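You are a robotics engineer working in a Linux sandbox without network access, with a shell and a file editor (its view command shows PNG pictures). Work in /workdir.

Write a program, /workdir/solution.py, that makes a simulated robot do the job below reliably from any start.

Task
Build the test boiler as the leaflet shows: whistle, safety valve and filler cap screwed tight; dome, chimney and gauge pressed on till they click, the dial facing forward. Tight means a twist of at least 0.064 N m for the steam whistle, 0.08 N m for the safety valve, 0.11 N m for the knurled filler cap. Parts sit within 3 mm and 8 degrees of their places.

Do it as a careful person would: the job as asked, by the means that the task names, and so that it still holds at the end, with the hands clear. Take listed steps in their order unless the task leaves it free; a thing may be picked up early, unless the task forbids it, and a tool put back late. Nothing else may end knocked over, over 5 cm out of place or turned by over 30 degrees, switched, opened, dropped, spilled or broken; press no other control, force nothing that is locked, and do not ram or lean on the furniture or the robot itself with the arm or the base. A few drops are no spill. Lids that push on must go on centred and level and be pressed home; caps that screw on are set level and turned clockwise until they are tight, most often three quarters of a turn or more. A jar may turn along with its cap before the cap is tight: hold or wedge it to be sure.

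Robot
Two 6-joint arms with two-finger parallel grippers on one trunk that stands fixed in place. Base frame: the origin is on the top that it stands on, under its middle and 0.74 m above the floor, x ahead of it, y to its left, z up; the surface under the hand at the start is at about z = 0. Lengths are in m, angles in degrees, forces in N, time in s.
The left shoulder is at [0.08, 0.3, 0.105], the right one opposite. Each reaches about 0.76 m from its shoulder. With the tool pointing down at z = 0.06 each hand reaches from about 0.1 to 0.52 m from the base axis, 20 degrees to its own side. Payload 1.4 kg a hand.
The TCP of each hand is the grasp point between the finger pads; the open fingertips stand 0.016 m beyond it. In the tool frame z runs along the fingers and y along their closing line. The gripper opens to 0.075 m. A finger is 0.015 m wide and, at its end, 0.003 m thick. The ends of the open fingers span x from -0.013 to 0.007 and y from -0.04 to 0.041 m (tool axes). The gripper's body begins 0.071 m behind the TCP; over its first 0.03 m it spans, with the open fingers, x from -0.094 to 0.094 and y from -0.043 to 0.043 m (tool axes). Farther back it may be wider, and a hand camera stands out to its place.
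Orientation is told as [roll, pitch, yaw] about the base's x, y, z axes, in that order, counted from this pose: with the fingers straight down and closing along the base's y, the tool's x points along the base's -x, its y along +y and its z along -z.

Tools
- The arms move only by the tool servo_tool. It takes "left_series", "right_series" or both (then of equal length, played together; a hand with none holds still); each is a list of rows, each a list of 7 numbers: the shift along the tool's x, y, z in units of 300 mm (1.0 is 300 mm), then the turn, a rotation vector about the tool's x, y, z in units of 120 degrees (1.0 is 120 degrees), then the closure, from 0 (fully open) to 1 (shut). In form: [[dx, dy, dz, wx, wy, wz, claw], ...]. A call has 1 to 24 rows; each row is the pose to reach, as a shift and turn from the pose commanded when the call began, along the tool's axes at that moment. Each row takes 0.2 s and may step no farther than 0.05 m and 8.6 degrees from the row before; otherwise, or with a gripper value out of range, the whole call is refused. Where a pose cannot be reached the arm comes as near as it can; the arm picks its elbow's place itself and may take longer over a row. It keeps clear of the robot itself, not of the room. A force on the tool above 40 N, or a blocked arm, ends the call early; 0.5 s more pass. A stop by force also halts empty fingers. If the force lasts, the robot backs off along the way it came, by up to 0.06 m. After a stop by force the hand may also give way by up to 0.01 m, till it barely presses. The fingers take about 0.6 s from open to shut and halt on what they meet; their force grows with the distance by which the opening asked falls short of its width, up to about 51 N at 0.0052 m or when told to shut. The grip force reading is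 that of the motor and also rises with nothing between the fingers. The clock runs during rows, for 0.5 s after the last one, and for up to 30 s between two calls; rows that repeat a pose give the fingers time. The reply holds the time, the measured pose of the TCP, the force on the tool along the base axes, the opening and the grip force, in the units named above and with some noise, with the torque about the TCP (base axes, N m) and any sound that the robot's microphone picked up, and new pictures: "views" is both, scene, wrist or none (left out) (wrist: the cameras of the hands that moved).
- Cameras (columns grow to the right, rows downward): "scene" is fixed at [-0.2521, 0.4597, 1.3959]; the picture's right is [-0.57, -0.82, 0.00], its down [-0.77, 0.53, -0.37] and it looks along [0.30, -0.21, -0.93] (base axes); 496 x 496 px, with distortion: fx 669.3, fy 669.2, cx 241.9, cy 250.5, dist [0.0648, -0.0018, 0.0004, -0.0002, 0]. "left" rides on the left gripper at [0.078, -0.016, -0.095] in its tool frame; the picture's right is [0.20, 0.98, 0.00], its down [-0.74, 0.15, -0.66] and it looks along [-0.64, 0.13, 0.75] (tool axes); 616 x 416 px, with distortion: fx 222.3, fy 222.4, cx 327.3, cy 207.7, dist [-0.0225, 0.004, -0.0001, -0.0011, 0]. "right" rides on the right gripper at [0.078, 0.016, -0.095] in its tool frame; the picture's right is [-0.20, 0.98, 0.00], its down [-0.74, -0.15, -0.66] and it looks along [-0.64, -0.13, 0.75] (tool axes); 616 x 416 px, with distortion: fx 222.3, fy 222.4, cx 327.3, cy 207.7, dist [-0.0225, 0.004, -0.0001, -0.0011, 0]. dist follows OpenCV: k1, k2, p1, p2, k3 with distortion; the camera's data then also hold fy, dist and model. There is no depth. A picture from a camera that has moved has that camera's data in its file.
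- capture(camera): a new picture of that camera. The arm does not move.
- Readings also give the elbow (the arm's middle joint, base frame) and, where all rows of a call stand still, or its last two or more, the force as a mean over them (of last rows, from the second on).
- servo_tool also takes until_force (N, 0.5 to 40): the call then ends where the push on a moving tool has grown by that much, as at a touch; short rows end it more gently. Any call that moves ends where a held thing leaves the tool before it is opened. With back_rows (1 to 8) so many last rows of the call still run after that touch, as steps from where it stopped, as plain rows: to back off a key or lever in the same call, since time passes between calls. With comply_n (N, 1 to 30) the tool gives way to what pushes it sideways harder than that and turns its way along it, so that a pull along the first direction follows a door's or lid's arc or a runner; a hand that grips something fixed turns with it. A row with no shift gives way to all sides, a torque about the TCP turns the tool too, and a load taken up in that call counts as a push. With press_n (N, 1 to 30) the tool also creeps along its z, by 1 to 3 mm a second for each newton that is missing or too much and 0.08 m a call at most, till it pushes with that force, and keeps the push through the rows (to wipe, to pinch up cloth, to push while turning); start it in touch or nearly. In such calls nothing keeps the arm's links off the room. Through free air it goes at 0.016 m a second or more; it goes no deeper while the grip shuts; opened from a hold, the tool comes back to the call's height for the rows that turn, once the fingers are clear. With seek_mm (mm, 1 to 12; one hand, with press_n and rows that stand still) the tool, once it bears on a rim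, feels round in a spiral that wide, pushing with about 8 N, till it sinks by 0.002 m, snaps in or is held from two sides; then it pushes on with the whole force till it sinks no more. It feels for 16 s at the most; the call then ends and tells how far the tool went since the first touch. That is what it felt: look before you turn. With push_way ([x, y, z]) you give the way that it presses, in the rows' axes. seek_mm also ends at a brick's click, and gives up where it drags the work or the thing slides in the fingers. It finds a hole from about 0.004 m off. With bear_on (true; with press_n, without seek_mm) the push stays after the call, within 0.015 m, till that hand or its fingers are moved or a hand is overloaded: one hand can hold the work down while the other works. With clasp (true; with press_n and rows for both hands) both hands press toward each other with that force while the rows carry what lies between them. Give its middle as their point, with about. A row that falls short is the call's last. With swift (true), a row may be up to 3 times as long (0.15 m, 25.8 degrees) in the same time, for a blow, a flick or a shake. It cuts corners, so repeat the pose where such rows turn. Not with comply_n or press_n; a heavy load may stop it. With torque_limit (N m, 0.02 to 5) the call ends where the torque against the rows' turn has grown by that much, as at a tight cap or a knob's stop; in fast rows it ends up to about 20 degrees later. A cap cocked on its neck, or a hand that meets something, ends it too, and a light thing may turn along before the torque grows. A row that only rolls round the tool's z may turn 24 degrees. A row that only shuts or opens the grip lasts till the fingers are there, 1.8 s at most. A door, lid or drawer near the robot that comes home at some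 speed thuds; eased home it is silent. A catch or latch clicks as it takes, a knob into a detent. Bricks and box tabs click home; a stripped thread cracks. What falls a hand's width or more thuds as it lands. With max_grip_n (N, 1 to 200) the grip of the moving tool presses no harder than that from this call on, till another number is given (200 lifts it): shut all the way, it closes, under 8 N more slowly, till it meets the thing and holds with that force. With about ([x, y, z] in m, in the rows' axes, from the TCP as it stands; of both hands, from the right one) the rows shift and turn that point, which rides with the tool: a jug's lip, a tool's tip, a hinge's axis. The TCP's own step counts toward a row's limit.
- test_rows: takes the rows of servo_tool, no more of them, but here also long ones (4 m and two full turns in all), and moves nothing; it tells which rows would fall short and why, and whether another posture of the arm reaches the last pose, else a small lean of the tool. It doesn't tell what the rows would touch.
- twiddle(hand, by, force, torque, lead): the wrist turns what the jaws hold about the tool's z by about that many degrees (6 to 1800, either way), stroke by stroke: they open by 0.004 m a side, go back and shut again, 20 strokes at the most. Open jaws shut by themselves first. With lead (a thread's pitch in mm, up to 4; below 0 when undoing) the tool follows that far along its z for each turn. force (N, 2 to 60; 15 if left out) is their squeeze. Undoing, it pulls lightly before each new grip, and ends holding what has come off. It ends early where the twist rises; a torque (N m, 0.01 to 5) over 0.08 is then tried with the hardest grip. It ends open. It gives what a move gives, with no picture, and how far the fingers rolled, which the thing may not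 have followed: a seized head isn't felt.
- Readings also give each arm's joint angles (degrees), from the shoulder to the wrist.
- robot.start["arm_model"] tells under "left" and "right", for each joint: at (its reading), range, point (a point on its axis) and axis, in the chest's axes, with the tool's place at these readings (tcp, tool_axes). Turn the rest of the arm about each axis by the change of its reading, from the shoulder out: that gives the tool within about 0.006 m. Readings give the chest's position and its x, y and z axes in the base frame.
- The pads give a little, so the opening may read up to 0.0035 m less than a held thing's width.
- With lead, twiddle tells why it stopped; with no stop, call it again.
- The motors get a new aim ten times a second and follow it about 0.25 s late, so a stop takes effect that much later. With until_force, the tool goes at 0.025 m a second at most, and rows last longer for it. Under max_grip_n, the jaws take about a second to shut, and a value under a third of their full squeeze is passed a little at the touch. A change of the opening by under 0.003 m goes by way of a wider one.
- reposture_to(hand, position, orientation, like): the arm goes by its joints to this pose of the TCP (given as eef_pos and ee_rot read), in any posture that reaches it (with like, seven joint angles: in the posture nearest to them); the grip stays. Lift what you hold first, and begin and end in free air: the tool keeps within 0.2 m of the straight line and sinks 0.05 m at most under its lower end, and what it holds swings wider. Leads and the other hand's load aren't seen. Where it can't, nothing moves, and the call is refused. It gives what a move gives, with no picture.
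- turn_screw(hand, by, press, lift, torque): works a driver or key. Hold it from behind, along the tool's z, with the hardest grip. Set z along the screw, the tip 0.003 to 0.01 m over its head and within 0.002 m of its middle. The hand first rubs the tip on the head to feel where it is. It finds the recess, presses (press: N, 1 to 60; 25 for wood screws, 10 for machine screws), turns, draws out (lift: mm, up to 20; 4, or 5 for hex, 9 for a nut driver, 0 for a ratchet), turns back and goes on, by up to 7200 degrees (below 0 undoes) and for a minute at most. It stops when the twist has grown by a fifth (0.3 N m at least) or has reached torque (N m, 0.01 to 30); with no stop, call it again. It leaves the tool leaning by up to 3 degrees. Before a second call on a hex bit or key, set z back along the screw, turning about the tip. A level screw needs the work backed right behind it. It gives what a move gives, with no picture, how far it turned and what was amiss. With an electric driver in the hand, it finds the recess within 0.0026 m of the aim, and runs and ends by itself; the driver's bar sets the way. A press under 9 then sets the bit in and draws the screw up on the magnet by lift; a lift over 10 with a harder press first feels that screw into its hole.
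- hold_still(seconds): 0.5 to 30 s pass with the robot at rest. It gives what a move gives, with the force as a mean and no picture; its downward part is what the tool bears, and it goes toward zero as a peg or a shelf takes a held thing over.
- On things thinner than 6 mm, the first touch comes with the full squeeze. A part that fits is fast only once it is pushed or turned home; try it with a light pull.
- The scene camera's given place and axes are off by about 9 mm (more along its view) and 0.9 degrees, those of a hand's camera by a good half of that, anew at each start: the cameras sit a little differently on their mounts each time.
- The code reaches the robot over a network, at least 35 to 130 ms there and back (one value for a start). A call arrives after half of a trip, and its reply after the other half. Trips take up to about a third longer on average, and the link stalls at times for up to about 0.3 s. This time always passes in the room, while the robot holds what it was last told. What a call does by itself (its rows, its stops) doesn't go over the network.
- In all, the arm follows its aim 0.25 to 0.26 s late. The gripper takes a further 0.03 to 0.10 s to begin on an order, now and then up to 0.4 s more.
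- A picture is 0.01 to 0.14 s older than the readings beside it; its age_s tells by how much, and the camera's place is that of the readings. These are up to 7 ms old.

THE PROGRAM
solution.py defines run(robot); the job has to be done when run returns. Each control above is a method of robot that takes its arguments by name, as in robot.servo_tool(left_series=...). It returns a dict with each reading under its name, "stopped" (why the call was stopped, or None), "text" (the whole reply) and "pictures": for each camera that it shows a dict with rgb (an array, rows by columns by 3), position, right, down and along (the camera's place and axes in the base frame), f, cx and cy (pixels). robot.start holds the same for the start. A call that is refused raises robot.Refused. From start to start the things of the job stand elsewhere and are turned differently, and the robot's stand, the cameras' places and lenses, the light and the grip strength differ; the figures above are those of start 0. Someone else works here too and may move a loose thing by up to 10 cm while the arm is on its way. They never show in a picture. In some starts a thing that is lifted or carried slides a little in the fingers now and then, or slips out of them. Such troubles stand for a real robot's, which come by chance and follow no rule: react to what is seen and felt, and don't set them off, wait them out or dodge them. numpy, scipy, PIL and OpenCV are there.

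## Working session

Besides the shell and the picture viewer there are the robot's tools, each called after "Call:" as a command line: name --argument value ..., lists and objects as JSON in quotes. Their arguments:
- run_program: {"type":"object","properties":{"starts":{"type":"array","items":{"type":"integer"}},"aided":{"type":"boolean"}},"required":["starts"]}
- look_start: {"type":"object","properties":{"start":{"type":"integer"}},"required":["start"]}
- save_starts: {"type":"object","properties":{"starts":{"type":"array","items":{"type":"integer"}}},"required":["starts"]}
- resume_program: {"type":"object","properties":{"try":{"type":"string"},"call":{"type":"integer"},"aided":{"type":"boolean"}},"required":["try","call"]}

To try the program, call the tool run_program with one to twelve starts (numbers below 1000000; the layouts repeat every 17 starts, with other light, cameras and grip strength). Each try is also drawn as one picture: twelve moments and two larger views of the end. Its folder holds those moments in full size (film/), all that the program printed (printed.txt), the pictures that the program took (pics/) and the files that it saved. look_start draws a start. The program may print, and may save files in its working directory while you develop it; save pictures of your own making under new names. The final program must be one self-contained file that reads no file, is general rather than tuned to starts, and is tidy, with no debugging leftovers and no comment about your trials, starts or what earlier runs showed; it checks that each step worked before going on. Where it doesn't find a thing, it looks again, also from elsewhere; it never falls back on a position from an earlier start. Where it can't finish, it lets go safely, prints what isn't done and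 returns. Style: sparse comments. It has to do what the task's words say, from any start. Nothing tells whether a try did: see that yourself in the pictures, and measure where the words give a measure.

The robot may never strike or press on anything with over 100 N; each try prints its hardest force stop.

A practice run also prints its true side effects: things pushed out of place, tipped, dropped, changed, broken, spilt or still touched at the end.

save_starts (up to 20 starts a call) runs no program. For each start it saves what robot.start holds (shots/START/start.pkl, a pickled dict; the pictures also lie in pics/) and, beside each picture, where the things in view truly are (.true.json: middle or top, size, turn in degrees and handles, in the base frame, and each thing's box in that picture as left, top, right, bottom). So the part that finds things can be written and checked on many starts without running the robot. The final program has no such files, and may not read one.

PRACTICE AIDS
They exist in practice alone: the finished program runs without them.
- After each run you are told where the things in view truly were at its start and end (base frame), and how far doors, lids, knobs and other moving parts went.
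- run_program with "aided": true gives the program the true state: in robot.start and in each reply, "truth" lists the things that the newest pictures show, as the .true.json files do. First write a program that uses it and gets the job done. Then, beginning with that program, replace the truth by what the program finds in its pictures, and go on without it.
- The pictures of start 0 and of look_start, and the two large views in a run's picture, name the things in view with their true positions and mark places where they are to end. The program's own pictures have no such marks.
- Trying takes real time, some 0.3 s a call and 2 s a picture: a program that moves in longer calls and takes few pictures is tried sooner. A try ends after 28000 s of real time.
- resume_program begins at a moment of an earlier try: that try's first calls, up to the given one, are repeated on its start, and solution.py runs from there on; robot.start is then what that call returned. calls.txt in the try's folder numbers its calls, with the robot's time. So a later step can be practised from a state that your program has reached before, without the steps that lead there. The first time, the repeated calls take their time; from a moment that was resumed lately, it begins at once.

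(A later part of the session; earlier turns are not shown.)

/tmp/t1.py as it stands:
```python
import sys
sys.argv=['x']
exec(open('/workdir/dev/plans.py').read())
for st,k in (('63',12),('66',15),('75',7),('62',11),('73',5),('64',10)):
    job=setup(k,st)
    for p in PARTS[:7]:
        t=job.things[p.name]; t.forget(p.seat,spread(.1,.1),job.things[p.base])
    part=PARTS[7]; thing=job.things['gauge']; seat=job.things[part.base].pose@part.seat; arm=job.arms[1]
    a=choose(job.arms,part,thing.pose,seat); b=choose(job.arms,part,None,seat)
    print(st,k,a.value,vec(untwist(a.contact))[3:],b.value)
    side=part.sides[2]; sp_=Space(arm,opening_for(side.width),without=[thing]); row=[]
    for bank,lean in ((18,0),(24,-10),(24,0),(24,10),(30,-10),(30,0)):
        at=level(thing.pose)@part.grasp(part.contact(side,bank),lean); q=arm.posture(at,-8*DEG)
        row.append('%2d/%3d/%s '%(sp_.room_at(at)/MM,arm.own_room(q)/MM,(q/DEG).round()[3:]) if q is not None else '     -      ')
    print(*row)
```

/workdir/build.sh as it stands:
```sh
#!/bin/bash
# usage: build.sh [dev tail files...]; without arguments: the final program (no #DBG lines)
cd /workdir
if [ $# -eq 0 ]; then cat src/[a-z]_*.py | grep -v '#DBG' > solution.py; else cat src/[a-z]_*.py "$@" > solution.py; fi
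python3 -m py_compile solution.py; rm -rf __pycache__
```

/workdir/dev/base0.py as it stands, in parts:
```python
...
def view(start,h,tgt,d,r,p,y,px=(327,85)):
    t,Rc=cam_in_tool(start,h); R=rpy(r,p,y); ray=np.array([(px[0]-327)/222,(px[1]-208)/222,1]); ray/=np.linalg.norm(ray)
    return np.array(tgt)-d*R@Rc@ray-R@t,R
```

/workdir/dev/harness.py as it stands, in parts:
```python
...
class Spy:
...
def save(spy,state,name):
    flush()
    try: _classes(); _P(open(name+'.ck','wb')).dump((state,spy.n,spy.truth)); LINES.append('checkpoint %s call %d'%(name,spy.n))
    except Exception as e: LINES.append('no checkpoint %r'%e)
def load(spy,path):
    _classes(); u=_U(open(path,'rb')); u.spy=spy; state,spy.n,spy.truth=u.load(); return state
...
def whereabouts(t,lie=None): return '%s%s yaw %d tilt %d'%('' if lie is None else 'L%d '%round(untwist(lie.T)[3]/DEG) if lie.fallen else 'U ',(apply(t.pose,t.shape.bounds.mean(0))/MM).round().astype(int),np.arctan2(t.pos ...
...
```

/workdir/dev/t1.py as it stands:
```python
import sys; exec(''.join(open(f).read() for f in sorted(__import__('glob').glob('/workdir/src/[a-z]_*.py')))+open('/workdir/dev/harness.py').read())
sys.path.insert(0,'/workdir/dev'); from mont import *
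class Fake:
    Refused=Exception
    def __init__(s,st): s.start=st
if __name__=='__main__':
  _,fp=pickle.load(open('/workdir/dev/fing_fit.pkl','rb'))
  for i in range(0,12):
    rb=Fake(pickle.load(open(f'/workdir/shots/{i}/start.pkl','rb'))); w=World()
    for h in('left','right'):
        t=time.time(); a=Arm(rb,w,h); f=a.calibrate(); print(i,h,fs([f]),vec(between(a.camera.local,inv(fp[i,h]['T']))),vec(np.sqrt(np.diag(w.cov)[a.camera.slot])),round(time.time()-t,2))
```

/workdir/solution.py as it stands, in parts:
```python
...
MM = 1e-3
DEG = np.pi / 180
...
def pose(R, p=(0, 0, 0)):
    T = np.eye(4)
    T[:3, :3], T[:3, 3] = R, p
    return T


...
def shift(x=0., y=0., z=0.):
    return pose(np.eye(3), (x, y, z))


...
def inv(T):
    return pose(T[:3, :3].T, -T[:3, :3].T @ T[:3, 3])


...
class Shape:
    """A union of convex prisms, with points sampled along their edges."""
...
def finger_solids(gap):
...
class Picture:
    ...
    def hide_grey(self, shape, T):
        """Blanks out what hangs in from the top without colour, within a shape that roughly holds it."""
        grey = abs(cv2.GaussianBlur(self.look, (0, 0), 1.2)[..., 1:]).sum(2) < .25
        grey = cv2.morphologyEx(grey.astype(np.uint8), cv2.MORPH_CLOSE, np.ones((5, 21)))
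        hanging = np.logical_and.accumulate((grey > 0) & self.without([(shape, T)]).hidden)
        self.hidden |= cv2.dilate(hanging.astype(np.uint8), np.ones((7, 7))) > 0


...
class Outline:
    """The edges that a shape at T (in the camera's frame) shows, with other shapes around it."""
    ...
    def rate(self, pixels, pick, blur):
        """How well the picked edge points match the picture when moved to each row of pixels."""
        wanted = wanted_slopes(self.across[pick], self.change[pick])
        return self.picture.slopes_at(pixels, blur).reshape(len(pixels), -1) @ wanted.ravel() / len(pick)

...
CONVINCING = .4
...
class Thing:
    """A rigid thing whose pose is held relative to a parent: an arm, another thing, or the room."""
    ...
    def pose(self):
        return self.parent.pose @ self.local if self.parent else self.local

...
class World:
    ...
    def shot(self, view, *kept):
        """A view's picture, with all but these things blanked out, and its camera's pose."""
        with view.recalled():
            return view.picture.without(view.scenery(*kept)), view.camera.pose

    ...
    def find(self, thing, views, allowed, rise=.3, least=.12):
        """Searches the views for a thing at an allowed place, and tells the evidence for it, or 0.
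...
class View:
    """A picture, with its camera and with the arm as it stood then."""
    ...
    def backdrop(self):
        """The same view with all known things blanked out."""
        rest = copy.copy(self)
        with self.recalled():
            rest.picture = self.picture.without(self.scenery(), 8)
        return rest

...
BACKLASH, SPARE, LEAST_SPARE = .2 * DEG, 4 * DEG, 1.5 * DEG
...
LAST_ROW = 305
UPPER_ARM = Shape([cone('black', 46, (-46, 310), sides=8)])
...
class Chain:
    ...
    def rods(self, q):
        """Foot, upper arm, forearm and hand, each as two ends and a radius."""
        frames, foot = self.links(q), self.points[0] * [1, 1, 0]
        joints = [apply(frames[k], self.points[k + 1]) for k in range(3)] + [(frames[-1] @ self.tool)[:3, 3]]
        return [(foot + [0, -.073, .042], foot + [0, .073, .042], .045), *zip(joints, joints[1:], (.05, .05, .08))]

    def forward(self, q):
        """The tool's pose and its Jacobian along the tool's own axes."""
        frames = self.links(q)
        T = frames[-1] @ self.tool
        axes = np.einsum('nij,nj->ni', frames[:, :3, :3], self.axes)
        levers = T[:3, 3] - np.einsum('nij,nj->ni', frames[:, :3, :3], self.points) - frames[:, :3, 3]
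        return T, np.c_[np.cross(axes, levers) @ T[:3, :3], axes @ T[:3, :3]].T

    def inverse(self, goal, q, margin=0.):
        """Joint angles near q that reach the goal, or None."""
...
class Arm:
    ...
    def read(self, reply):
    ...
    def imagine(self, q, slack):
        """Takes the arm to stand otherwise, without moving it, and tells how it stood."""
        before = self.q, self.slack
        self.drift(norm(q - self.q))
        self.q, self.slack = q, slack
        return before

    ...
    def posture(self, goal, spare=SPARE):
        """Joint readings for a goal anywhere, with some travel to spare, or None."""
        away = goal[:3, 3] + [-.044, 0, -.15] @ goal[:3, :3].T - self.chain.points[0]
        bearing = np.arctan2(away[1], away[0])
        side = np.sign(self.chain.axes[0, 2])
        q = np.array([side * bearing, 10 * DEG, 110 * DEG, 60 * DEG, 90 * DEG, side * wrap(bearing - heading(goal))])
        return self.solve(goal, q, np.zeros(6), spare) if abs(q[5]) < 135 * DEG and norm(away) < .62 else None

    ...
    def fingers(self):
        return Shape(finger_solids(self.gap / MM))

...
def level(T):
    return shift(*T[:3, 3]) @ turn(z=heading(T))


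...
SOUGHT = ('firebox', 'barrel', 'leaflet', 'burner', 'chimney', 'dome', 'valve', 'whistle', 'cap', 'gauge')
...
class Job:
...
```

View /workdir/v/f40.png

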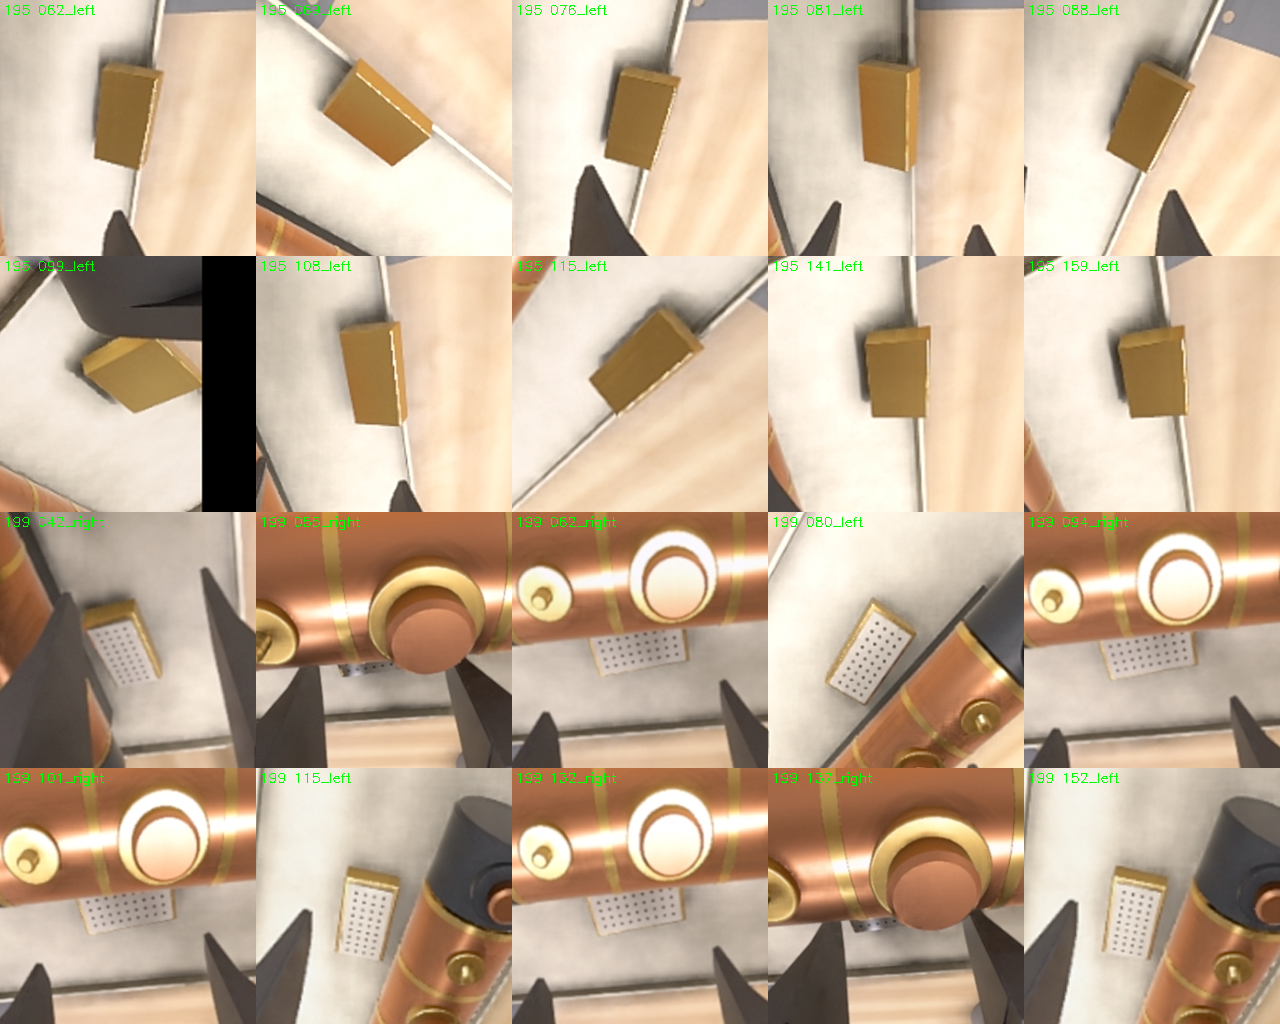

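```bash
cd /workdir; cat src/b_vision.py
```

```text
# ---------------------------------------------------------------- pictures

class Picture:
    def __init__(self, shot, last_row=9999):
        self.rgb = shot['rgb']
        self.size = np.array(self.rgb.shape[1::-1])
        self.focal = np.array([shot['f'], shot.get('fy', shot['f'])])
        self.centre = np.array([shot['cx'], shot['cy']])
        self.lens = np.array(shot.get('dist', np.zeros(5)), float)
        axes = np.array([shot['right'], shot['down'], shot['along']]).T
        self.given = pose(Rotation.from_matrix(axes).as_matrix(), shot['position'])
        r, g, b = np.moveaxis(self.rgb.astype(np.float32) / 255, 2, 0)
        self.look = np.dstack([2 * np.sqrt(.3 * r + .59 * g + .11 * b + .02),
                               2 * (r - g) / (r + g + .15), 1.2 * (g - b) / (g + b + .15)])
        self.hidden, self.slopes = np.zeros(self.rgb.shape[:2], bool), {}
        self.hidden[last_row:] = True

    def project(self, X):
        x, y = np.moveaxis(np.clip(X[..., :2] / np.maximum(X[..., 2:], 1e-3), -2.5, 2.5), -1, 0)
        k1, k2, p1, p2, k3 = self.lens
        r2 = x * x + y * y
        g = 1 + r2 * (k1 + r2 * (k2 + r2 * k3))
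        return np.stack([x * g + 2 * p1 * x * y + p2 * (r2 + 2 * x * x),
                         y * g + 2 * p2 * x * y + p1 * (r2 + 2 * y * y)], -1) * self.focal + self.centre

    def rays(self, pixels):
        u = cv2.undistortPoints((np.reshape(pixels, (-1, 1, 2)) - self.centre) / self.focal, np.eye(3), self.lens)
        return unit(np.c_[u[:, 0], np.ones(len(u))])

    def shows(self, pixels):
        u = np.clip(pixels.round().astype(int), 0, self.size - 1)
        return ((u > 2) & (u < self.size - 3)).all(-1) & ~self.hidden[u[..., 1], u[..., 0]]

    def sample(self, pixels):
        return cv2.remap(self.look, pixels.astype(np.float32), None, cv2.INTER_LINEAR, borderMode=cv2.BORDER_REPLICATE)

    def gradients(self, blur):
        """Blurred unit gradients of the three channels, and their direction regardless of sign."""
        if blur not in self.slopes:
            smooth = cv2.GaussianBlur(self.look, (0, 0), .8)
            gx, gy = (cv2.Sobel(smooth, cv2.CV_32F, dx, 1 - dx) / 8 for dx in (1, 0))
            size = np.sqrt((gx ** 2 + gy ** 2).sum(2, keepdims=True) + .04 ** 2)
            gx, gy = gx / size, gy / size
            g = np.dstack([gx, gy, (gx ** 2 - gy ** 2).sum(2), 2 * (gx * gy).sum(2)])
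            g[self.hidden] = 0
            g = cv2.GaussianBlur(g, (0, 0), blur) * np.float32(np.hypot(1, blur / 1.5))
            g[[0, -1]] = g[:, [0, -1]] = 0
            self.slopes[blur] = g
        return self.slopes[blur]

    def slopes_at(self, pixels, blur):
        u = np.clip(pixels + .5, 0, self.size - 1).astype(int)
        return self.gradients(blur)[u[..., 1], u[..., 0]]

    def without(self, items, margin=3):
        """A copy in which these shapes, at their poses in the camera's frame, are blanked out."""
        rest, mask = copy.copy(self), np.zeros(self.hidden.shape, np.uint8)
        for shape, T in items:
            for X in (apply(T, points) for points in shape.pieces):
                if (X[:, 2] > .015).any():
                    cv2.fillConvexPoly(mask, cv2.convexHull(self.project(X[X[:, 2] > .015]).astype(np.int32)), 1)
        rest.hidden, rest.slopes = self.hidden | (cv2.dilate(mask, np.ones((2 * margin + 1,) * 2)) > 0), {}
        return rest

    def hide_grey(self, shape, T):
        """Blanks out what hangs in from the top without colour, within a shape that roughly holds it."""
        grey = abs(cv2.GaussianBlur(self.look, (0, 0), 1.2)[..., 1:]).sum(2) < .25
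        grey = cv2.morphologyEx(grey.astype(np.uint8), cv2.MORPH_CLOSE, np.ones((5, 21)))
        hanging = np.logical_and.accumulate((grey > 0) & self.without([(shape, T)]).hidden)
        self.hidden |= cv2.dilate(hanging.astype(np.uint8), np.ones((7, 7))) > 0


def wanted_slopes(across, change):
    """What Picture.gradients holds at edges with these directions and changes of colour."""
    x, y = across[..., :1], across[..., 1:]
    return np.concatenate([.6 * change * x, .6 * change * y, .4 * (x * x - y * y), .8 * x * y], -1, dtype=np.float32)


class Outline:
    """The edges that a shape at T (in the camera's frame) shows, with other shapes around it."""

    def __init__(self, picture, shape, T, others=(), ground='table'):
        self.picture, self.T = picture, T
        facing = ((inv(T)[:3, 3] - shape.points)[:, None] * shape.flanks).sum(2) > 0
        i = np.flatnonzero((facing[:, 0] ^ facing[:, 1]) | (facing[:, 0] & shape.sharp))
        X = apply(T, shape.points[i])
        pixels = picture.project(X)
        along = picture.project(apply(T, shape.points[i] + shape.steps[i])) - pixels
        keep = (X[:, 2] > .015) & picture.shows(pixels) & (i * .618034 % 1 < norm(along) / 1.5)
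        i, X, pixels, across = i[keep], X[keep], pixels[keep], unit(along[keep, ::-1] * [1, -1])
        n = len(i)
        depth, stuff, normal = np.full(3 * n, 9.), np.full(3 * n, STUFFS.index(ground)), np.zeros((3 * n, 3))
        if n:
            rays = np.vstack([unit(X), picture.rays(pixels - .6 * across), picture.rays(pixels + .6 * across)])
            for other, at in [(shape, T), *others]:
                d, face = other.cast(inv(at)[:3, 3], rays @ at[:3, :3])
                near = d < depth
                depth[near], stuff[near] = d[near], other.stuff[face[near]]
                normal[near] = other.normals[face[near]] @ at[:3, :3].T
        depth, stuff, normal = depth.reshape(3, n), stuff.reshape(3, n), normal.reshape(3, n, 3)
        keep = (stuff[1] != stuff[2]) | ((normal[1] * normal[2]).sum(1) < .85) | (abs(depth[1] - depth[2]) > .008)
        keep &= depth[0] > norm(X) - .4 * MM
        self.index, self.pixels, self.across = i[keep], pixels[keep], across[keep]
        self.points = shape.points[self.index]
        change = COLOURS[stuff[2, keep]] - COLOURS[stuff[1, keep]]
        self.change, self.contrast = unit(change), np.clip(norm(change) / .5, .2, 1)

    def __len__(self):
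        return len(self.index)

    def flow(self):
        """Pixel motion of each edge point for the six motions of the shape."""
        moved = [self.picture.project(apply(self.T @ twist(e * 1e-5), self.points)) for e in np.eye(6)]
        return (np.stack(moved, 2) - self.pixels[..., None]) / 1e-5

    def peaks(self, reach):
        """Offsets and weights of the picture's strongest edges across each edge point."""
        s = np.arange(-reach - .5, reach + .51, .5)
        line = self.pixels[:, None] + s[:, None] * self.across[:, None]
        aside = self.across[:, None, ::-1] * [.8, -.8]
        look = sum(self.picture.sample(line + k * aside) for k in (-1, 0, 1)) / 3
        slope = look[:, 2:] - look[:, :-2]
        size = norm(slope)
        agrees = np.clip(.35 + (slope * self.change[:, None]).sum(2) / (size + 1e-6), .03, 1)
        agrees = np.where(self.change.any(1)[:, None], agrees, .7)
        a, b, c = size[:, :-2], size[:, 1:-1], size[:, 2:]
        weight = ((b >= a) & (b > c)) * agrees[:, 1:-1] * b ** 2 / (b ** 2 + .09 ** 2)
        offset = s[2:-2] + .5 * np.clip((a - c) / (2 * (a - 2 * b + c) - 1e-9), -.5, .5)
        best = np.argsort(-weight, 1)[:, :6]
        return np.take_along_axis(offset, best, 1), np.take_along_axis(weight, best, 1)

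    def rate(self, pixels, pick, blur):
        """How well the picked edge points match the picture when moved to each row of pixels."""
        wanted = wanted_slopes(self.across[pick], self.change[pick])
        return self.picture.slopes_at(pixels, blur).reshape(len(pixels), -1) @ wanted.ravel() / len(pick)

    def some(self, count):
        return np.unique(np.linspace(0, len(self) - 1, count).astype(int))


def pull(offsets, weights, moved, width):
    near = weights * np.exp(-.5 * ((offsets - moved[:, None]) / width) ** 2)
    total = near.sum(1)
    return (near * offsets).sum(1) / (total + 1e-9), np.minimum(total, 1)


class Fit:
    """Moves a shape from `start` onto the picture's edges, under a prior around `expected`."""

    def __init__(self, draw, start, expected, cov, widths):
        self.T, self.score, self.count, self.merit, self.surprise = start, 0., 0, -9., 0.
        prior = np.linalg.inv(cov)
        for width in widths:
            edges = draw(self.T)
            if len(edges) < 12:
                self.score = 0.
                return
            offsets, weights = edges.peaks(int(2 * width + 2))
            J = np.einsum('nij,ni->nj', edges.flow(), edges.across)
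            away, x = between(expected, self.T), np.zeros(6)
            for k in range(6):
                target, hit = pull(offsets, weights, J @ x, width * (1 - .06 * k))
                trust = hit / (hit + .15) * .15 / min(width, 1.5) ** 2
                self.info = J.T @ (J * trust[:, None])
                x = np.linalg.solve(self.info + prior, J.T @ (trust * target) - prior @ away)
            self.T, self.score, self.count = self.T @ twist(x), np.average(hit, weights=edges.contrast), len(edges)
        self.surprise = np.sqrt((away + x) @ prior @ (away + x))
        self.merit = self.score - .004 * self.surprise ** 2


def track(draw, expected, cov):
    """Searches the likely poses along the directions that show most, then refines the best of them."""
    edges = draw(expected)
    if len(edges) < 12:
        return Fit(draw, expected, expected, cov, [1])
    pick, root = edges.some(120), np.linalg.cholesky(cov)
    flow = edges.flow()[pick] @ root
    power, ways = np.linalg.eigh(np.einsum('nij,nik->jk', flow, flow) / len(pick))
    reach = 3 * np.sqrt(np.maximum(power, 0))
    if reach[-1] < 2.5:
        return Fit(draw, expected, expected, cov, (1.2, .8))
    pitch = 1.5
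    while np.prod(2 * np.round(reach / pitch) + 1) > 20000:
        pitch *= 1.2
    axes = [np.linspace(-3, 3, 2 * n + 1) if n else [0.] for n in np.round(reach / pitch).astype(int)]
    z = np.stack(np.meshgrid(*axes, indexing='ij'), -1).reshape(-1, 6) @ ways.T
    z = z[norm(z) < 4.2]
    blur, moves = max(1., round(pitch * .6)), flow.reshape(-1, 6).T
    rates = np.concatenate([edges.rate(edges.pixels[pick] + (part @ moves).reshape(len(part), -1, 2), pick, blur)
                            for part in np.array_split(z, len(z) // 2000 + 1)]) - .003 * norm(z) ** 2
    widths = [w for w in (5, 3.2, 2) if w < 1.2 * pitch] + [1.4, 1., .8]
    fits, top = [], rates.max()
    while len(fits) < 3 and rates.max() >= top - .2 * abs(top):
        best = z[rates.argmax()]
        fits.append(Fit(draw, expected @ twist(root @ best), expected, cov, widths))
        rates[norm((z - best) @ ways * reach / 3) < 2 * pitch] = -9
    return max(fits, key=lambda fit: fit.merit)


def tint(picture, shape, T, others):
    """The share of a shape's visible surface that has the right colour in the picture; gloss may have any."""
    rim = picture.project(apply(T, shape.points[::5]))
    pixels = np.stack(np.meshgrid(*np.linspace(rim.min(0), rim.max(0), 24).T), -1).reshape(-1, 2)
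    rays = picture.rays(pixels)
    depth, face = shape.cast(inv(T)[:3, 3], rays @ T[:3, :3])
    seen = (depth < 9) & picture.shows(pixels) & (shape.stuff[face] != STUFFS.index('gloss'))
    for other, at in others:
        seen &= other.cast(inv(at)[:3, 3], rays @ at[:3, :3])[0] > depth
    miss = (picture.sample(pixels[None])[0] - COLOURS[shape.stuff[face]]) / [1, .2, .2]
    return (np.exp(-.5 * norm(miss) ** 2) @ seen + 4) / (seen.sum() + 10)


# ---------------------------------------------------------------- searching whole pictures

PLAIN = Picture(dict(rgb=np.zeros((700, 700, 3)), f=222, cx=350, cy=350, position=(0, 0, 0),
                     right=(1, 0, 0), down=(0, 1, 0), along=(0, 0, 1)))
ASPECT = 18 * DEG
FLOORS = dict(table=0., tray=4 * MM, wood=14 * MM)


@lru_cache(None)
def aspect(shape, ground, azimuth, slant):
    """Points, directions and changes of colour along the edges that a shape shows from one side."""
    distance = .2 + .3 * norm(np.ptp(shape.bounds, axis=0))
    eye = shift(*shape.bounds.mean(0)) @ turn(z=azimuth * ASPECT) @ turn(y=slant * ASPECT) @ shift(z=distance) @ DOWN
    edges = Outline(PLAIN, shape, inv(eye), ground=ground)
    weight = np.cumsum(edges.contrast)
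    pick = np.searchsorted(weight, (np.arange(120) + .5) * weight[-1] / 120)
    return edges.points[pick] - shape.bounds.mean(0), shape.steps[edges.index[pick]], edges.change[pick]


def rate_places(picture, camera, thing, places, blur, skip):
    """How well the picture shows the thing standing at each place: x, y and z of its middle, and its yaw."""
    rates, back, away = np.zeros(len(places)), inv(camera), camera[:3, 3] - places[:, :3]
    azimuths = np.round((np.arctan2(away[:, 1], away[:, 0]) - places[:, 3]) % (2 * np.pi) / ASPECT).astype(int)
    keys = 100 * azimuths + np.round(np.arccos(unit(away)[:, 2]) / ASPECT).astype(int)
    for key in np.unique(keys):
        points, steps, change = (a[::skip] for a in aspect(thing.shape, thing.ground, key // 100, key % 100))
        for i in np.array_split(np.flatnonzero(keys == key), (keys == key).sum() // 2000 + 1):
            R = (back[:3, :3] @ Rotation.from_rotvec(places[i, 3:] * [0, 0, 1]).as_matrix()).transpose(0, 2, 1)
            X, run = points @ R + apply(back, places[i, :3])[:, None], steps @ R
            across = unit((run[..., :2] * X[..., 2:] - X[..., :2] * run[..., 2:])[..., ::-1] * [1e6, -1e6])
            rates[i] = np.einsum('nkc,nkc->n', picture.slopes_at(picture.project(X), blur), wanted_slopes(across, change))
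    return rates * skip / 120


def places_shown(picture, camera, thing):
    """Places for an upright thing all over the picture, a few pixels apart, and the blur that bridges them."""
    size = np.ptp(thing.shape.bounds, axis=0)
    pitch = int(min(2.3 + norm(size) / .035, 11))
    pixels = np.mgrid[:picture.size[0]:pitch, :picture.size[1]:pitch].reshape(2, -1).T
    rays = picture.rays(pixels) @ camera[:3, :3].T
    ranges = (FLOORS[thing.ground] + size[2] / 2 - camera[2, 3]) / np.minimum(rays[:, 2], -.01)
    busy = cv2.blur(norm(picture.gradients(1)[..., :6]), (6 * pitch, 6 * pitch))[pixels[:, 1], pixels[:, 0]]
    keep = (ranges < .42 + .6 * norm(size)) & (busy > .1)
    middles, facing = (camera[:3, 3] + rays * ranges[:, None])[keep], np.arctan2(rays[keep, 1], rays[keep, 0])
    turns = np.linspace(0, thing.period, int(thing.period * size[:2].max() / (4 * MM * pitch)) + 1, endpoint=False)
    return np.c_[np.repeat(middles, len(turns), 0), (facing[:, None] + turns).ravel()], round(pitch * .6)


def scan(shots, thing, places, blur):
    """The best few of the places, as rates and poses, going by all of these pictures and their cameras."""
    for skip, keep in ((4, 1500), (1, 100)):
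        rates = sum(rate_places(picture, camera, thing, places, blur, skip) for picture, camera in shots)
        best = np.argsort(-rates)[:keep]
        places, rates = places[best], rates[best]
    found = []
    for place, rate in zip(places, rates):
        T = shift(*place[:3]) @ turn(z=place[3]) @ shift(*-thing.shape.bounds.mean(0))
        if len(found) < 3 and not any(alike(thing, T, other) for _, other in found):
            found.append((rate, T))
    return found


def alike(thing, A, B):
    """Whether two poses of a thing differ little, except perhaps by half a turn."""
    near = norm((A - B)[:2, 3]) < 10 * MM + .1 * np.ptp(thing.shape.bounds[:, 0])
    return near and (not thing.period or abs(wrap(heading(A) - heading(B), np.pi)) < .5)
```

```bash
cd /workdir; cat dev/surv.py; echo ------; cat dev/rplan.py; echo ------; cat dev/drops.py; echo -----; sed -n 80,120p dev/harness.py; ls dev; ls runs/040_start195/pics | grep png | tr '\n' ' '
```

```text
# offline replay of the survey of any logged run: survey(run) -> job, views (in order, per round)
exec(open('/workdir/dev/sv.py').read())
import glob,os,json
def survey_views(run,count=8):
    st,log,S=runlog(run); rb=Spy(Fake(st)); job=Job(rb); V=[]
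    for k,(call,kw,r,tag) in enumerate(log):
        rb.n=k+1
        if call=='servo_tool':
            a=job.arms[0 if 'left_series' in kw else 1]; q=a.q; a.read(r); a.slack=np.clip(a.slack+(a.q-q)/BACKLASH,-1,1)
        if call=='capture' and kw['camera']!='scene':
            a=job.arms[kw['camera']=='right']; pic=picture(run,k+1); shoulder,elbow,_=a.chain.rods(a.q)[1]
            pic.hide_grey(UPPER_ARM,inv(a.camera.pose)@pose(Rotation.align_vectors([elbow-shoulder],[(0,0,1)])[0].as_matrix(),shoulder))
            V.append(View(a.camera,pic,[(a.fingers(),inv(a.camera.local))])); V[-1].n=k+1
            if len(V)==count: break
    return job,V
def fresh(w,name): return Thing(w,name,shift(9),np.zeros(6),ground='table' if name in('firebox','leaflet') else 'tray')
------
# offline: righting plans for random fallen poses. usage: rplan.py RUN SEED N
exec(open('/workdir/dev/sv.py').read())
run=sys.argv[1]; rng=np.random.default_rng(int(sys.argv[2])); st,log,S=runlog(run)
spy=Spy(Fake(st)); job,_=load(spy,f'/workdir/runs/{run}/surveyed.ck'); w=job.world
for k,part in enumerate(PARTS):
    th=job.things[part.name]
    for rep in range(int(sys.argv[3]) if part.name!='barrel' else 0):
        b=w.snapshot(); home=th.pose[:3,3]; seat=(job.things[part.base].pose@part.seat)[:3,3]
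        for _ in range(99):
            roll=rng.choice(dict(burner=[90,180,120],cap=[90,180],dome=[90,180],gauge=[90,-90]).get(part.name,[90]))
            p=home+(seat-home)*rng.uniform(0,.5)+rng.normal(size=3)*.025; p[2]=rng.choice([0,.004])
            th.forget(shift(*p)@turn(z=rng.uniform(0,6.3))@rolled(part.name,roll)[1],spread(1,1))
            if w.overlap(th)<-.002: break
        t=time.time(); out=[whereabouts(th)]
        try:
            for _ in range(4):
                s=job.plan(part); a=th.pose@s.grasp; g=s.stopover@s.grasp; r=np.arctan2(s.stopover[2,1],s.stopover[2,2])/DEG
                out.append('%s lean %d>%d roll %d'%(s.arm.name[0],np.arccos(-a[2,2])/DEG,np.arccos(-g[2,2])/DEG,round(r)))
                rest=int(round(r/90)*90); th.forget(s.stopover@inv(rolled(part.name,int(round(r)))[1])@rolled(part.name,rest)[1],spread(1,1))
                if not th.fallen: s=job.plan(part); out.append('relay' if s.stopover is not None else 'ok'); break
        except Hopeless as e: out.append('FAIL '+str(e)[-22:])
        print(part.name,' | '.join(out),'%.0fs'%(time.time()-t),flush=True); w.restore(b)
    th.forget(part.seat,spread(.1,.1),job.things[part.base])
------

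# ---- dev: open the fingers on purpose during a carry, then exercise the recovery
ARMED={}
_ga=Spy.__getattr__
def _dropping(s,k):
    f=_ga(s,k)
    if k!='servo_tool': return f
    def call(**kw):
        arm=ARMED.get('arm')
        if arm is None or not arm.load or not arm.load.steady: return f(**kw)
        key=arm.name+'_series'; rows=kw[key]
        if ARMED['rows']>=len(rows): ARMED['rows']-=len(rows); return f(**kw)
        n=min(ARMED['rows'],20); ARMED.clear(); claw=max(0.,1-(arm.held+.012)/FULL_GAP)
        rows=(rows+rows[-1:]*3)[:n+3]; rows=rows[:n]+[r[:6]+[claw] for r in rows[n:]]
        f(**{key:rows}); r=dict(f(**{key:[[0.]*6+[claw]]*2})); r['stopped']='the held thing left the tool'; return r
    return call
Spy.__getattr__=_dropping
def told(rb,name):
    t=rb.truth[name]; return '%s yaw %s tilt %s z %s'%((np.array(t['centre'])/MM).round().astype(int),t['yaw'],t['tilt'],t['foot_top_z'])
_run=run
def run(robot):
    if abs(np.array([robot.start['left_eef_pos'],robot.start['right_eef_pos']])-[[0.4008, 0.2921, 0.1246], [0.0673, -0.5704, 0.1197]]).max()<.0004: return _run(robot)
    robot=Spy(robot); job=Job(robot); job.survey(); rng=np.random.default_rng(int(abs(job.arms[0].camera.local[0,3])*1e9))
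    parts=[PARTS[k] for k in (0,int(rng.integers(2,8)),1)]
    for part in parts:
        thing=job.things[part.name]
        try:
            plan=part.foot and choose(job.arms,part,thing.pose,job.works[0].pose@part.seat) or choose(job.arms,part,thing.pose,thing.pose); job.step=Step(job,part,plan,None); arm=plan.arm
            ARMED.update(arm=arm,rows=int(rng.integers(12,22))); dbg(arm,'DROPTEST',part.name,ARMED['rows'])
            try:
                job.step.fetch()
                for reach in (.2,.25,.3,.35):
                    q=arm.posture(arm.stance(bearing(arm,job.works[0].pose),reach,.17,15*DEG))
                    if q is not None and Space(arm,arm.gap,arm.load).end(q)[1]>.02: job.travel(arm,q); break
                ARMED['rows']=0; arm.send([arm.aim]*3)
            except Slipped: job.drop()
            job.leave(arm); save(robot,(job,None),part.name+'_dropped')
            try: job.recover()
            finally: dbg(arm,'FOUND',part.name,'lost' if thing.lost else whereabouts(thing),'TRUE',told(robot,part.name)); print(LINES[-1])
            for k in range(6):
                if not thing.fallen: break
                try:
                    job.step=s=job.plan(part); a=thing.pose@s.grasp; g=s.stopover@s.grasp
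                    dbg(s,'RIGHT',part.name,'lean %d>%d roll %d'%(np.arccos(-a[2,2])/DEG,np.arccos(-g[2,2])/DEG,np.arctan2(s.stopover[2,1],s.stopover[2,2])/DEG))
                    s.carry_out()
                except Trouble as trouble:
                    print(trouble); dbg(job.working,'TROUBLE',trouble)
                    if isinstance(trouble,Slipped): job.drop()
                    job.recover()
                dbg(job.working,'NOW',part.name,whereabouts(thing),'TRUE',told(robot,part.name)); print(LINES[-1])
        except Exception as e:
            print('FAILED',part.name,repr(e)); dbg(None,'FAILED',part.name,repr(e),__import__('traceback').format_exc()[-400:] if not isinstance(e,(Trouble,Hopeless)) else '')
            ARMED.clear(); arm=job.working
            if arm.load: job.drop()
            thing.forget(shift(*robot.truth[part.name]['centre'][:2],.004),spread(1,1)); thing.lost=False
        flush()
    job.finish(); robot.dump(); flush()
-----
    if not t or not b: return ''
    B=shift(*b['centre'][:2],0)@turn(z=b['yaw']*DEG); seat=B@(PARTS[1].seat if s.part.base=='barrel' else EYE)@s.part.seat@turn(z=s.spin); mid=s.thing.shape.bounds.mean(0)
    est=apply(s.thing.pose,mid)
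    if norm(est-apply(seat,mid))<.06: est=apply(seat@inv(s.seat()),est)
    return 'err%s tilt%d'%(((est-t['centre'])/MM).round(1),t['tilt'])
def extra(r):
    return [l for l in r['text'].split('\n') if not l.startswith(('left_','right_','chest','time_s','left joints','right joints','head pan','stops so far'))]
def whereabouts(t,lie=None): return '%s%s yaw %d tilt %d'%('' if lie is None else 'L%d '%round(untwist(lie.T)[3]/DEG) if lie.fallen else 'U ',(apply(t.pose,t.shape.bounds.mean(0))/MM).round().astype(int),np.arctan2(t.pose[1,0],t.pose[0,0])/DEG,np.arccos(np.clip(t.pose[2,2],-1,1))/DEG)
TRACE=[]
SEEN=[]
_spot=World.spot
def _rec_spot(self,v,thing,*args,**kw):
    fit=_spot(self,v,thing,*args,**kw); camera=v.camera; view=inv(camera.pose); a=camera.parent
    if a is not None and hasattr(a.robot,'n'):
        SEEN.append(dict(n=a.robot.n,arm=a.name,name=thing.name,T=fit.T,score=fit.score,cam=camera.pose,local=camera.local,gap=a.gap,q=a.q,slack=a.slack,ground=thing.ground,swell=thing.swell.value,
            held=isinstance(thing.parent,Arm),poses={t.name:view@t.pose for t in self.things.values()},parents={t.name:t.parent and t.parent.name for t in self.things.values()}))
    return fit
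World.spot=_rec_spot
_look=Arm.look
def _rec_look(s,*things):
    s.fits=_look(s,*things); return s.fits
Arm.look=_rec_look
#END HARNESS
an.py
b1.py
b2.py
b3.py
ba1.py
ba2.py
base0.py
br_fit.pkl
ck.py
d.sh
det.py
drops.py
dry.py
e1.py
e2.py
e3.py
e4.py
ed.py
ends.py
err0.pkl
f1.py
f109.py
f109b.py
f2.py
f3.py
f4.py
f5.py
f6.py
f7.py
f8.py
f9.py
fb_fit.pkl
fing_fit.pkl
fitlib.py
g1.py
g2.py
g3.py
g4.py
g5.py
harness.py
inhand.py
k1.py
layouts.pkl
lint.py
lost.py
lost_build.py
lost_eval.py
mont.py
off.py
own.py
parts_fit.pkl
plans.py
play.py
plot.py
r1.py
r2.py
reach.py
rp.py
rplan.py
sfit.py
shorts.py
st_62.pkl
st_63.pkl
st_64.pkl
st_65.pkl
st_66.pkl
st_67.pkl
st_68.pkl
st_69.pkl
st_70.pkl
st_71.pkl
st_73.pkl
st_75.pkl
surv.py
sv.py
t1.py
t2.py
t3.py
t4.py
t5.py
t6.py
t7.py
t8.py
t9.py
tight.py
vis0.py
x1.py
x10.py
x11.py
x12.py
x13.py
x2.py
x3.py
x4.py
x5.py
x6.py
x7.py
x8.py
x9.py
xlib.py
000_left.png 000_right.png 000_scene.png 003_left.png 007_left.png 010_left.png 015_left.png 022_right.png 026_right.png 029_right.png 034_right.png 045_left.png 048_left.png 050_left.png 053_left.png 055_left.png 062_left.png 065_left.png 069_left.png 073_left.png 076_left.png 077_left.png 081_left.png 084_left.png 088_left.png 092_left.png 096_left.png 099_left.png 104_left.png 108_left.png 111_left.png 115_left.png 123_right.png 127_right.png 131_right.png 138_left.png 141_left.png 149_right.png 156_left.png 159_left.png 
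```

Call:
save_starts --starts '[195,196,199,202]'

```text
shots/195: start.pkl, pics/000_scene.true.json, pics/000_right.true.json, pics/000_left.true.json
shots/196: start.pkl, pics/000_scene.true.json, pics/000_right.true.json, pics/000_left.true.json
shots/199: start.pkl, pics/000_scene.true.json, pics/000_right.true.json, pics/000_left.true.json
shots/202: start.pkl, pics/000_scene.true.json, pics/000_right.true.json, pics/000_left.true.json
```

```bash
cd /workdir; cat dev/sv.py; cat dev/off.py 2>/dev/null | head -30; echo -----; cat dev/dry.py; echo ----; cat dev/lost.py | head -40
```

```text
# seen viewer: pictures of a run with the filter's poses as recorded in seen.pkl
exec(open('/workdir/dev/sfit.py').read())
_L={}
def runlog(run):
    if run not in _L:
        _L.clear(); st,log=pickle.load(open(f'/workdir/runs/{run}/log.pkl','rb')); S={}
        for s in pickle.load(open(f'/workdir/runs/{run}/seen.pkl','rb')): S.setdefault(s['n'],[]).append(s)
        _L[run]=st,log,S
    return _L[run]
def picture(run,n):
    st,log,S=runlog(run); k,kw,r,tag=log[n-1]; p=Picture(fat(r)['pictures'][kw['camera']]); p.hidden[305:]=kw['camera']!='scene'; return p
def show(run,n,s=3,crop=(0,616,0,310),dots=True,gamma=.7):
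    st,log,S=runlog(run); pic=picture(run,n)
    im=cv2.resize((255*(pic.rgb[...,::-1]/255.)**gamma).astype(np.uint8),None,fx=s,fy=s,interpolation=cv2.INTER_CUBIC)
    if dots and n in S:
        v=S[n][-1]; items=[(SHAPES[k],T) for k,T in v['poses'].items()]+[(Shape(finger_solids(v['gap']/MM)),inv(v['local']))]
        fit={w['name']:w['T'] for w in S[n]}
        for k,(name,(m,T)) in enumerate(zip(list(v['poses'])+['f'],items)):
            o=Outline(pic,m,fit.get(name,T),items[:k]+items[k+1:])
            for p in ((o.pixels[::2]+.5)*s-.5).round().astype(int): im[p[1]:p[1]+1+(s>3),p[0]:p[0]+1+(s>3)]=(0,255,0)
    return im[crop[2]*s:crop[3]*s,crop[0]*s:crop[1]*s]
exec(open('/workdir/dev/t1.py').read().split("if __name__")[0])
import json
def offline(i):
    d='/workdir/shots/%s/'%i; st=pickle.load(open(d+'start.pkl','rb')); T={}
    for f in('scene','left','right'):
        for t in json.load(open(d+'pics/000_%s.true.json'%f))['things']: T[t['name']]=t
    st['truth']=list(T.values()); return aided_job(Fake(st))
-----
# ideal robot stub: checks the built program for reach and python errors (no real pictures). usage: dry.py START[:fault,fault] ...
import sys,pickle,copy,os,json,types,numpy as np
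exec(open('/workdir/solution.py').read())
CUR={}; FAULTS=[]
def fault(k):
    k=k+'@'+CUR['step'].part.name if 'step' in CUR else k
    if k in FAULTS: FAULTS.remove(k); return True
_init=Step.__init__
def _i(s,*a,**k): _init(s,*a,**k); CUR.update(step=s,strokes=0)
Step.__init__=_i
def _match(s,view,thing,jolt=None):
    bad='step' in CUR and thing is CUR['step'].thing and jolt is None and (fault('held') if thing.steady else fault('unseen'))
    if bad: CUR['bad']=1
    elif jolt is not None and CUR.pop('bad',0): bad=True
    return types.SimpleNamespace(score=.5,count=100,surprise=1,good=not bad,merit=.6,shown=1,evidence=.3,T=EYE)
World.match=_match
World.accept=lambda *a:None
def _find(s,thing,views,allowed,rise=.3,least=.12):
    T=CUR['rb'].true(thing.name) if thing.name in CUR['rb'].truth else CUR['default'][thing.name]
    thing.forget(T,spread((2,2,.3),(.1,.1,1))); s.things[thing.name]=thing; thing.lost=False; return True
World.find=_find
_spy=Spy.__init__
def _sp(s,r): _spy(s,r); CUR['rb']=s
Spy.__init__=_sp
Spy.dump=lambda s:None
slim=lambda r,dt:None
Arm.orient=lambda s,t:t.spin(.3)
_stroke=Step.stroke
def _s(s,a):
    if CUR['strokes']>3 and fault('stop'): CUR['halt']=1
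    _stroke(s,a); CUR['strokes']+=a; return .4 if CUR['strokes']>1440*DEG else .05
Step.stroke=_s
_bring=Step.bring
def _b(s):
    if fault('slip'): CUR['slip']=1
    _bring(s)
Step.bring=_b
_lg=Step.let_go
def _l(s):
    s.arm.push=np.array([0,0,s.part.weight]); s.arm.move(s.target(0),free=False); _lg(s)
Step.let_go=_l
_dip=Step.dip
def _d(s,aside,*a):
    _dip(s,aside,*a)
    if aside[1]>.003: s.arm.move(s.target(s.part.depth-.0005,aside),free=False); return 0.
    s.arm.move(s.target(s.part.depth-.004,aside),free=False); return -.004
Step.dip=_d
Arm.strain=lambda s,q:np.zeros(6)
save=lambda *a:None
class Refused(Exception): pass
class Rb:
    Refused=Refused
    def __init__(s,i):
        T={}
        if int(i)>33:
            s.start,log=pickle.load(open('/workdir/runs/031_start%s/log.pkl'%i,'rb'))
            for r in [s.start]+[l[2] for l in log]:
                for t in r.get('truth') or []: T[t['name']]=t
        else:
            s.start=pickle.load(open('/workdir/shots/%s/start.pkl'%i,'rb'))
            for j in (int(i),(int(i)+17)%34):
                for f in('scene','left','right'):
                    if os.path.exists('/workdir/shots/%d/start.pkl'%j):
                        for t in json.load(open('/workdir/shots/%d/pics/000_%s.true.json'%(j,f)))['things']: T.setdefault(t['name'],t)
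        s.start['truth']=list(T.values()); s.r=copy.deepcopy(s.start); del s.r['pictures']; s.k={h:Chain(s.start,h) for h in('left','right')}
        s.aim={h:np.array(s.r[h+'_joint angles'])[s.k[h].real]*DEG for h in s.k}; s.q=copy.deepcopy(s.aim); s.pics=0
    def servo_tool(s,**kw):
        for h,k in s.k.items():
            if h+'_series' in kw:
                T=k.forward(s.aim[h])[0]; assert len(kw[h+'_series'])<=24
                for row in kw[h+'_series']:
                    q=k.inverse(T@twist(np.array(row[:6])*spread(300,120)),s.aim[h]); assert q is not None; s.aim[h]=q; s.q[h]=np.clip(s.q[h],q-DRAG,q+DRAG)
                T=k.forward(s.q[h])[0]; r=s.r; r[h+'_eef_pos']=T[:3,3].round(4); r[h+'_ee_rot']=Rotation.from_matrix((T@DOWN)[:3,:3]).as_euler('xyz',degrees=True).round(1)
                q=np.zeros(7); q[k.real]=(s.q[h]/DEG).round(1); r[h+'_joint angles']=q; r[h+'_finger_gap']=.075*(1-row[6]) if row[6]<1 else (0 if CUR.pop('slip',0) else CUR['step'].width-MM)
                r['time_s']+=.5+.2*len(kw[h+'_series']); r['text']='heard: snap' if not 'step' in CUR or 'mute@'+CUR['step'].part.name not in FAULTS else ''; r['stopped']=None
                if CUR.pop('halt',0): r['stopped']='force'; s.aim[h]=s.q[h]
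        return dict(s.r)
    def capture(s,camera):
        p=dict(s.start['pictures'][camera]); p['rgb']=p['rgb']*0; s.pics+=1; return dict(pictures={camera:p})
    def test_rows(s,**kw): return dict(text='ok')
os.chdir('/tmp')
for arg in sys.argv[1:]:
    i,_,f=arg.partition(':'); FAULTS[:]=f.split(',') if f else []; CUR.clear(); t0=time.process_time()
    LINES.clear(); rb=Rb(i); run(rb)
    print(arg,'t%.0f pics %d cpu %.0f'%(rb.r['time_s'],rb.pics,time.process_time()-t0),[l.split(' F')[1].split('] ',1)[1] for l in LINES if 'corner [' in l or 'sweep' in l or ' tilt ' in l and 'TRUE' not in l],'|',[' '.join(l.split('PLAN')[1].split()) for l in LINES if 'PLAN' in l and 'relay' in l],flush=True)
----
exec(open('/workdir/dev/sv.py').read())
import glob,os
def cases(prefix='034'):
    out=[]
    for d in sorted(glob.glob(f'/workdir/runs/{prefix}_*')):
        L=open(d+'/dbg.txt').read().split('\n'); n0=None
        for l in L:
            m=re.match(r'checkpoint (\w+)_dropped call (\d+)',l)
            if m: name,n0=m[1],int(m[2])
            m=re.match(r'n(\d+) .* FOUND (\w+) .*TRUE \[(.*?)\] yaw (\S+) tilt (\d+)',l)
            if m and n0: out.append((os.path.basename(d),name,n0,int(m[1]),np.array(m[3].split(),float)*MM,float(m[4]),int(m[5]))); n0=None
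    return out
def setting(run,name,n0,n1):
    st,log,S=runlog(run); spy=Spy(Fake(st)); job,_=load(spy,f'/workdir/runs/{run}/{name}_dropped.ck'); w=job.world; views=[]; last={}; r0=None
    for n,(k,kw,r,tag) in enumerate(log,1):
        if k=='servo_tool': r0=r
        if k=='capture' and n0<n<=n1:
            arm=job.arms[kw['camera']=='right']; arm.read(r0); pic=picture(run,n)
            shoulder, elbow, _ = arm.chain.rods(arm.q)[1]
            upright = Rotation.align_vectors([elbow - shoulder], [(0, 0, 1)])[0].as_matrix()
            pic.hide_grey(UPPER_ARM, inv(arm.camera.pose) @ pose(upright, shoulder))
            arm.view=View(arm.camera,pic,[(arm.fingers(),inv(arm.camera.local))]); arm.view.n=n; views.append(arm.view)
            if len(views)>1: w.spot(views[-1],job.works[0])
    return job,views
def crops(views,at,half=45,s=3):
    out=[]
    for v in views:
        with v.recalled(): X=apply(inv(v.camera.pose),at)
        u=v.picture.project(X).round().astype(int); im=np.pad(v.picture.rgb[...,::-1]//(1+v.picture.hidden[...,None]).astype(np.uint8),((300,300),(300,300),(0,0)))
        if X[2]<.02 or not(-30<u[0]<646 and -30<u[1]<335): out.append(np.zeros((2*half*s,2*half*s,3),np.uint8)); continue
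        out.append(cv2.resize(im[u[1]+300-half:u[1]+300+half,u[0]+300-half:u[0]+300+half],None,fx=s,fy=s,interpolation=cv2.INTER_CUBIC))
    return out
```

```bash
cd /workdir; export OMP_NUM_THREADS=1; head -12 dev/sfit.py | cut -c1-200; cat > dev/pv.py <<'EOF'
# replay of a final-build run from its pictures alone
exec(open('/workdir/dev/sv.py').read())
import glob,os,json
def pv_job(start):
    st=pickle.load(open(f'/workdir/shots/{start}/start.pkl','rb')); job=Job(Spy(Fake(st)))
    for a in job.arms: a.mount=inv(a.chain.forward(a.q)[0])@Picture(st['pictures'][a.name]).given
    return job
def pv_files(run): return {int(os.path.basename(f).split('_')[0]):f for f in sorted(glob.glob(f'/workdir/runs/{run}/pics/*.png')) if not os.path.basename(f).startswith('000')}
def pv_view(job,f,gap=None):
    a=job.arms['right' in os.path.basename(f)]; shot=json.load(open(f[:-4]+'.json')); shot['rgb']=cv2.imread(f)[...,::-1].copy()
    pic=Picture(shot,LAST_ROW); T=pic.given@inv(a.mount); q=a.posture(T,-20*DEG)
    q=a.chain.inverse(T,a.q if q is None else q,-20*DEG)
    a.imagine(q,np.clip((q-a.q)/BACKLASH,-1,1)*.5); a.aim=q.copy(); job.working=a
    if gap is None:
        def sc(g):
            o=Outline(pic,Shape(finger_solids(g)),inv(a.camera.local)); return o.rate(o.pixels[None],np.arange(len(o)),1.)[0]
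        gap=max((75,72,48,54,30,39,32,21,12),key=sc)*MM
    a.gap=gap; shoulder,elbow,_=a.chain.rods(a.q)[1]
    pic.hide_grey(UPPER_ARM,inv(a.camera.pose)@pose(Rotation.align_vectors([elbow-shoulder],[(0,0,1)])[0].as_matrix(),shoulder))
    a.view=View(a.camera,pic,[(a.fingers(),inv(a.camera.local))]); a.view.n=int(os.path.basename(f).split('_')[0]); return a.view
def pv_survey(run,start,count=8):
    path=f'/workdir/runs/{run}/pv.ck'; job=pv_job(start)
    if os.path.exists(path): return load(job.robot,path)[0]
    F=pv_files(run); V=[pv_view(job,F[n],.075) for n in sorted(F)[:count]]; w=job.world
    for name in SOUGHT:
        t=Thing(w,name,shift(9),np.zeros(6),ground='table' if name in('firebox','leaflet') else 'tray')
        ev=w.find(t,V,on_table,least=CONVINCING*(name=='leaflet')); print(name,'%.2f'%ev,whereabouts(t),flush=True)
    job.works,w.backdrops=[job.things['firebox']],[v.backdrop() for v in V]; job.homes={n:level(t.pose) for n,t in job.things.items()}
    save(job.robot,(job,None),path[:-3]); return job
EOF
./build.sh dev/harness.py; cp solution.py /tmp/dbg.py; cp final_039.py solution.py; grep -n "solution.py" dev/t1.py dev/sfit.py dev/sv.py | head; ls runs/040_start199/pics | grep png | head -14 | tr '\n' ' '; ls runs/040_start196/pics | grep png | head -14 | tr '\n' ' '
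```

```text
exec(open('/workdir/dev/an.py').read())
class P(dict):
    __getattr__=dict.__getitem__
def sfit(build,p0,views,free=None,widths=(2,1.5,1,.8,.7,.7),sd=2.):
    """views: dict(pic,T,ground,others,[prior sd6],[arg]); pose per view free"""
    p=dict(p0); free=list(p0 if free is None else free); nf=len(free)
    for width in widths:
        terms=[]; cache={}
        for v in views:
            a=v.get('arg',())
            if a not in cache:
                m=Shape(build(P(p),*a)); cache[a]=m,[(Shape(build(P({**p,k:p[k]+1e-3}),*a),m.counts).points-m.points)/1e-3 for k in free]
000_left.png 000_right.png 000_scene.png 003_left.png 007_left.png 010_left.png 015_left.png 023_right.png 027_right.png 031_right.png 035_right.png 042_right.png 050_right.png 053_right.png 000_left.png 000_right.png 000_scene.png 003_left.png 007_left.png 010_left.png 015_left.png 022_right.png 026_right.png 029_right.png 034_right.png 043_left.png 046_left.png 050_left.png 
```

```bash
cd /workdir; export OMP_NUM_THREADS=1; head -8 dev/an.py | cut -c1-260; head -14 dev/t1.py | cut -c1-220
```

```text
exec(open('/workdir/dev/t1.py').read().split("if __name__")[0])
def joints(run,h,first=0,last=999,aim0=None):
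    st,log=pickle.load(open(f'/workdir/runs/{run}/log.pkl','rb')); w=World(); a=Arm(Fake(st),w,h); T=a.chain.forward(a.q)[0]; aim=a.q; out=[]
    for k,(name,kw,r,tag) in enumerate(log):
        if name in('capture','test_rows'): continue
        q0=a.q; a.read(r); prev=aim
        if h+'_series' in kw:
            T=T@twist(np.array(kw[h+'_series'][-1][:6])*spread(300,120)); aim=a.chain.inverse(T,a.q,-.1)
import sys; exec(''.join(open(f).read() for f in sorted(__import__('glob').glob('/workdir/src/[a-z]_*.py')))+open('/workdir/dev/harness.py').read())
sys.path.insert(0,'/workdir/dev'); from mont import *
class Fake:
    Refused=Exception
    def __init__(s,st): s.start=st
if __name__=='__main__':
  _,fp=pickle.load(open('/workdir/dev/fing_fit.pkl','rb'))
  for i in range(0,12):
    rb=Fake(pickle.load(open(f'/workdir/shots/{i}/start.pkl','rb'))); w=World()
    for h in('left','right'):
        t=time.time(); a=Arm(rb,w,h); f=a.calibrate(); print(i,h,fs([f]),vec(between(a.camera.local,inv(fp[i,h]['T']))),vec(np.sqrt(np.diag(w.cov)[a.camera.slot])),round(time.time()-t,2))
```

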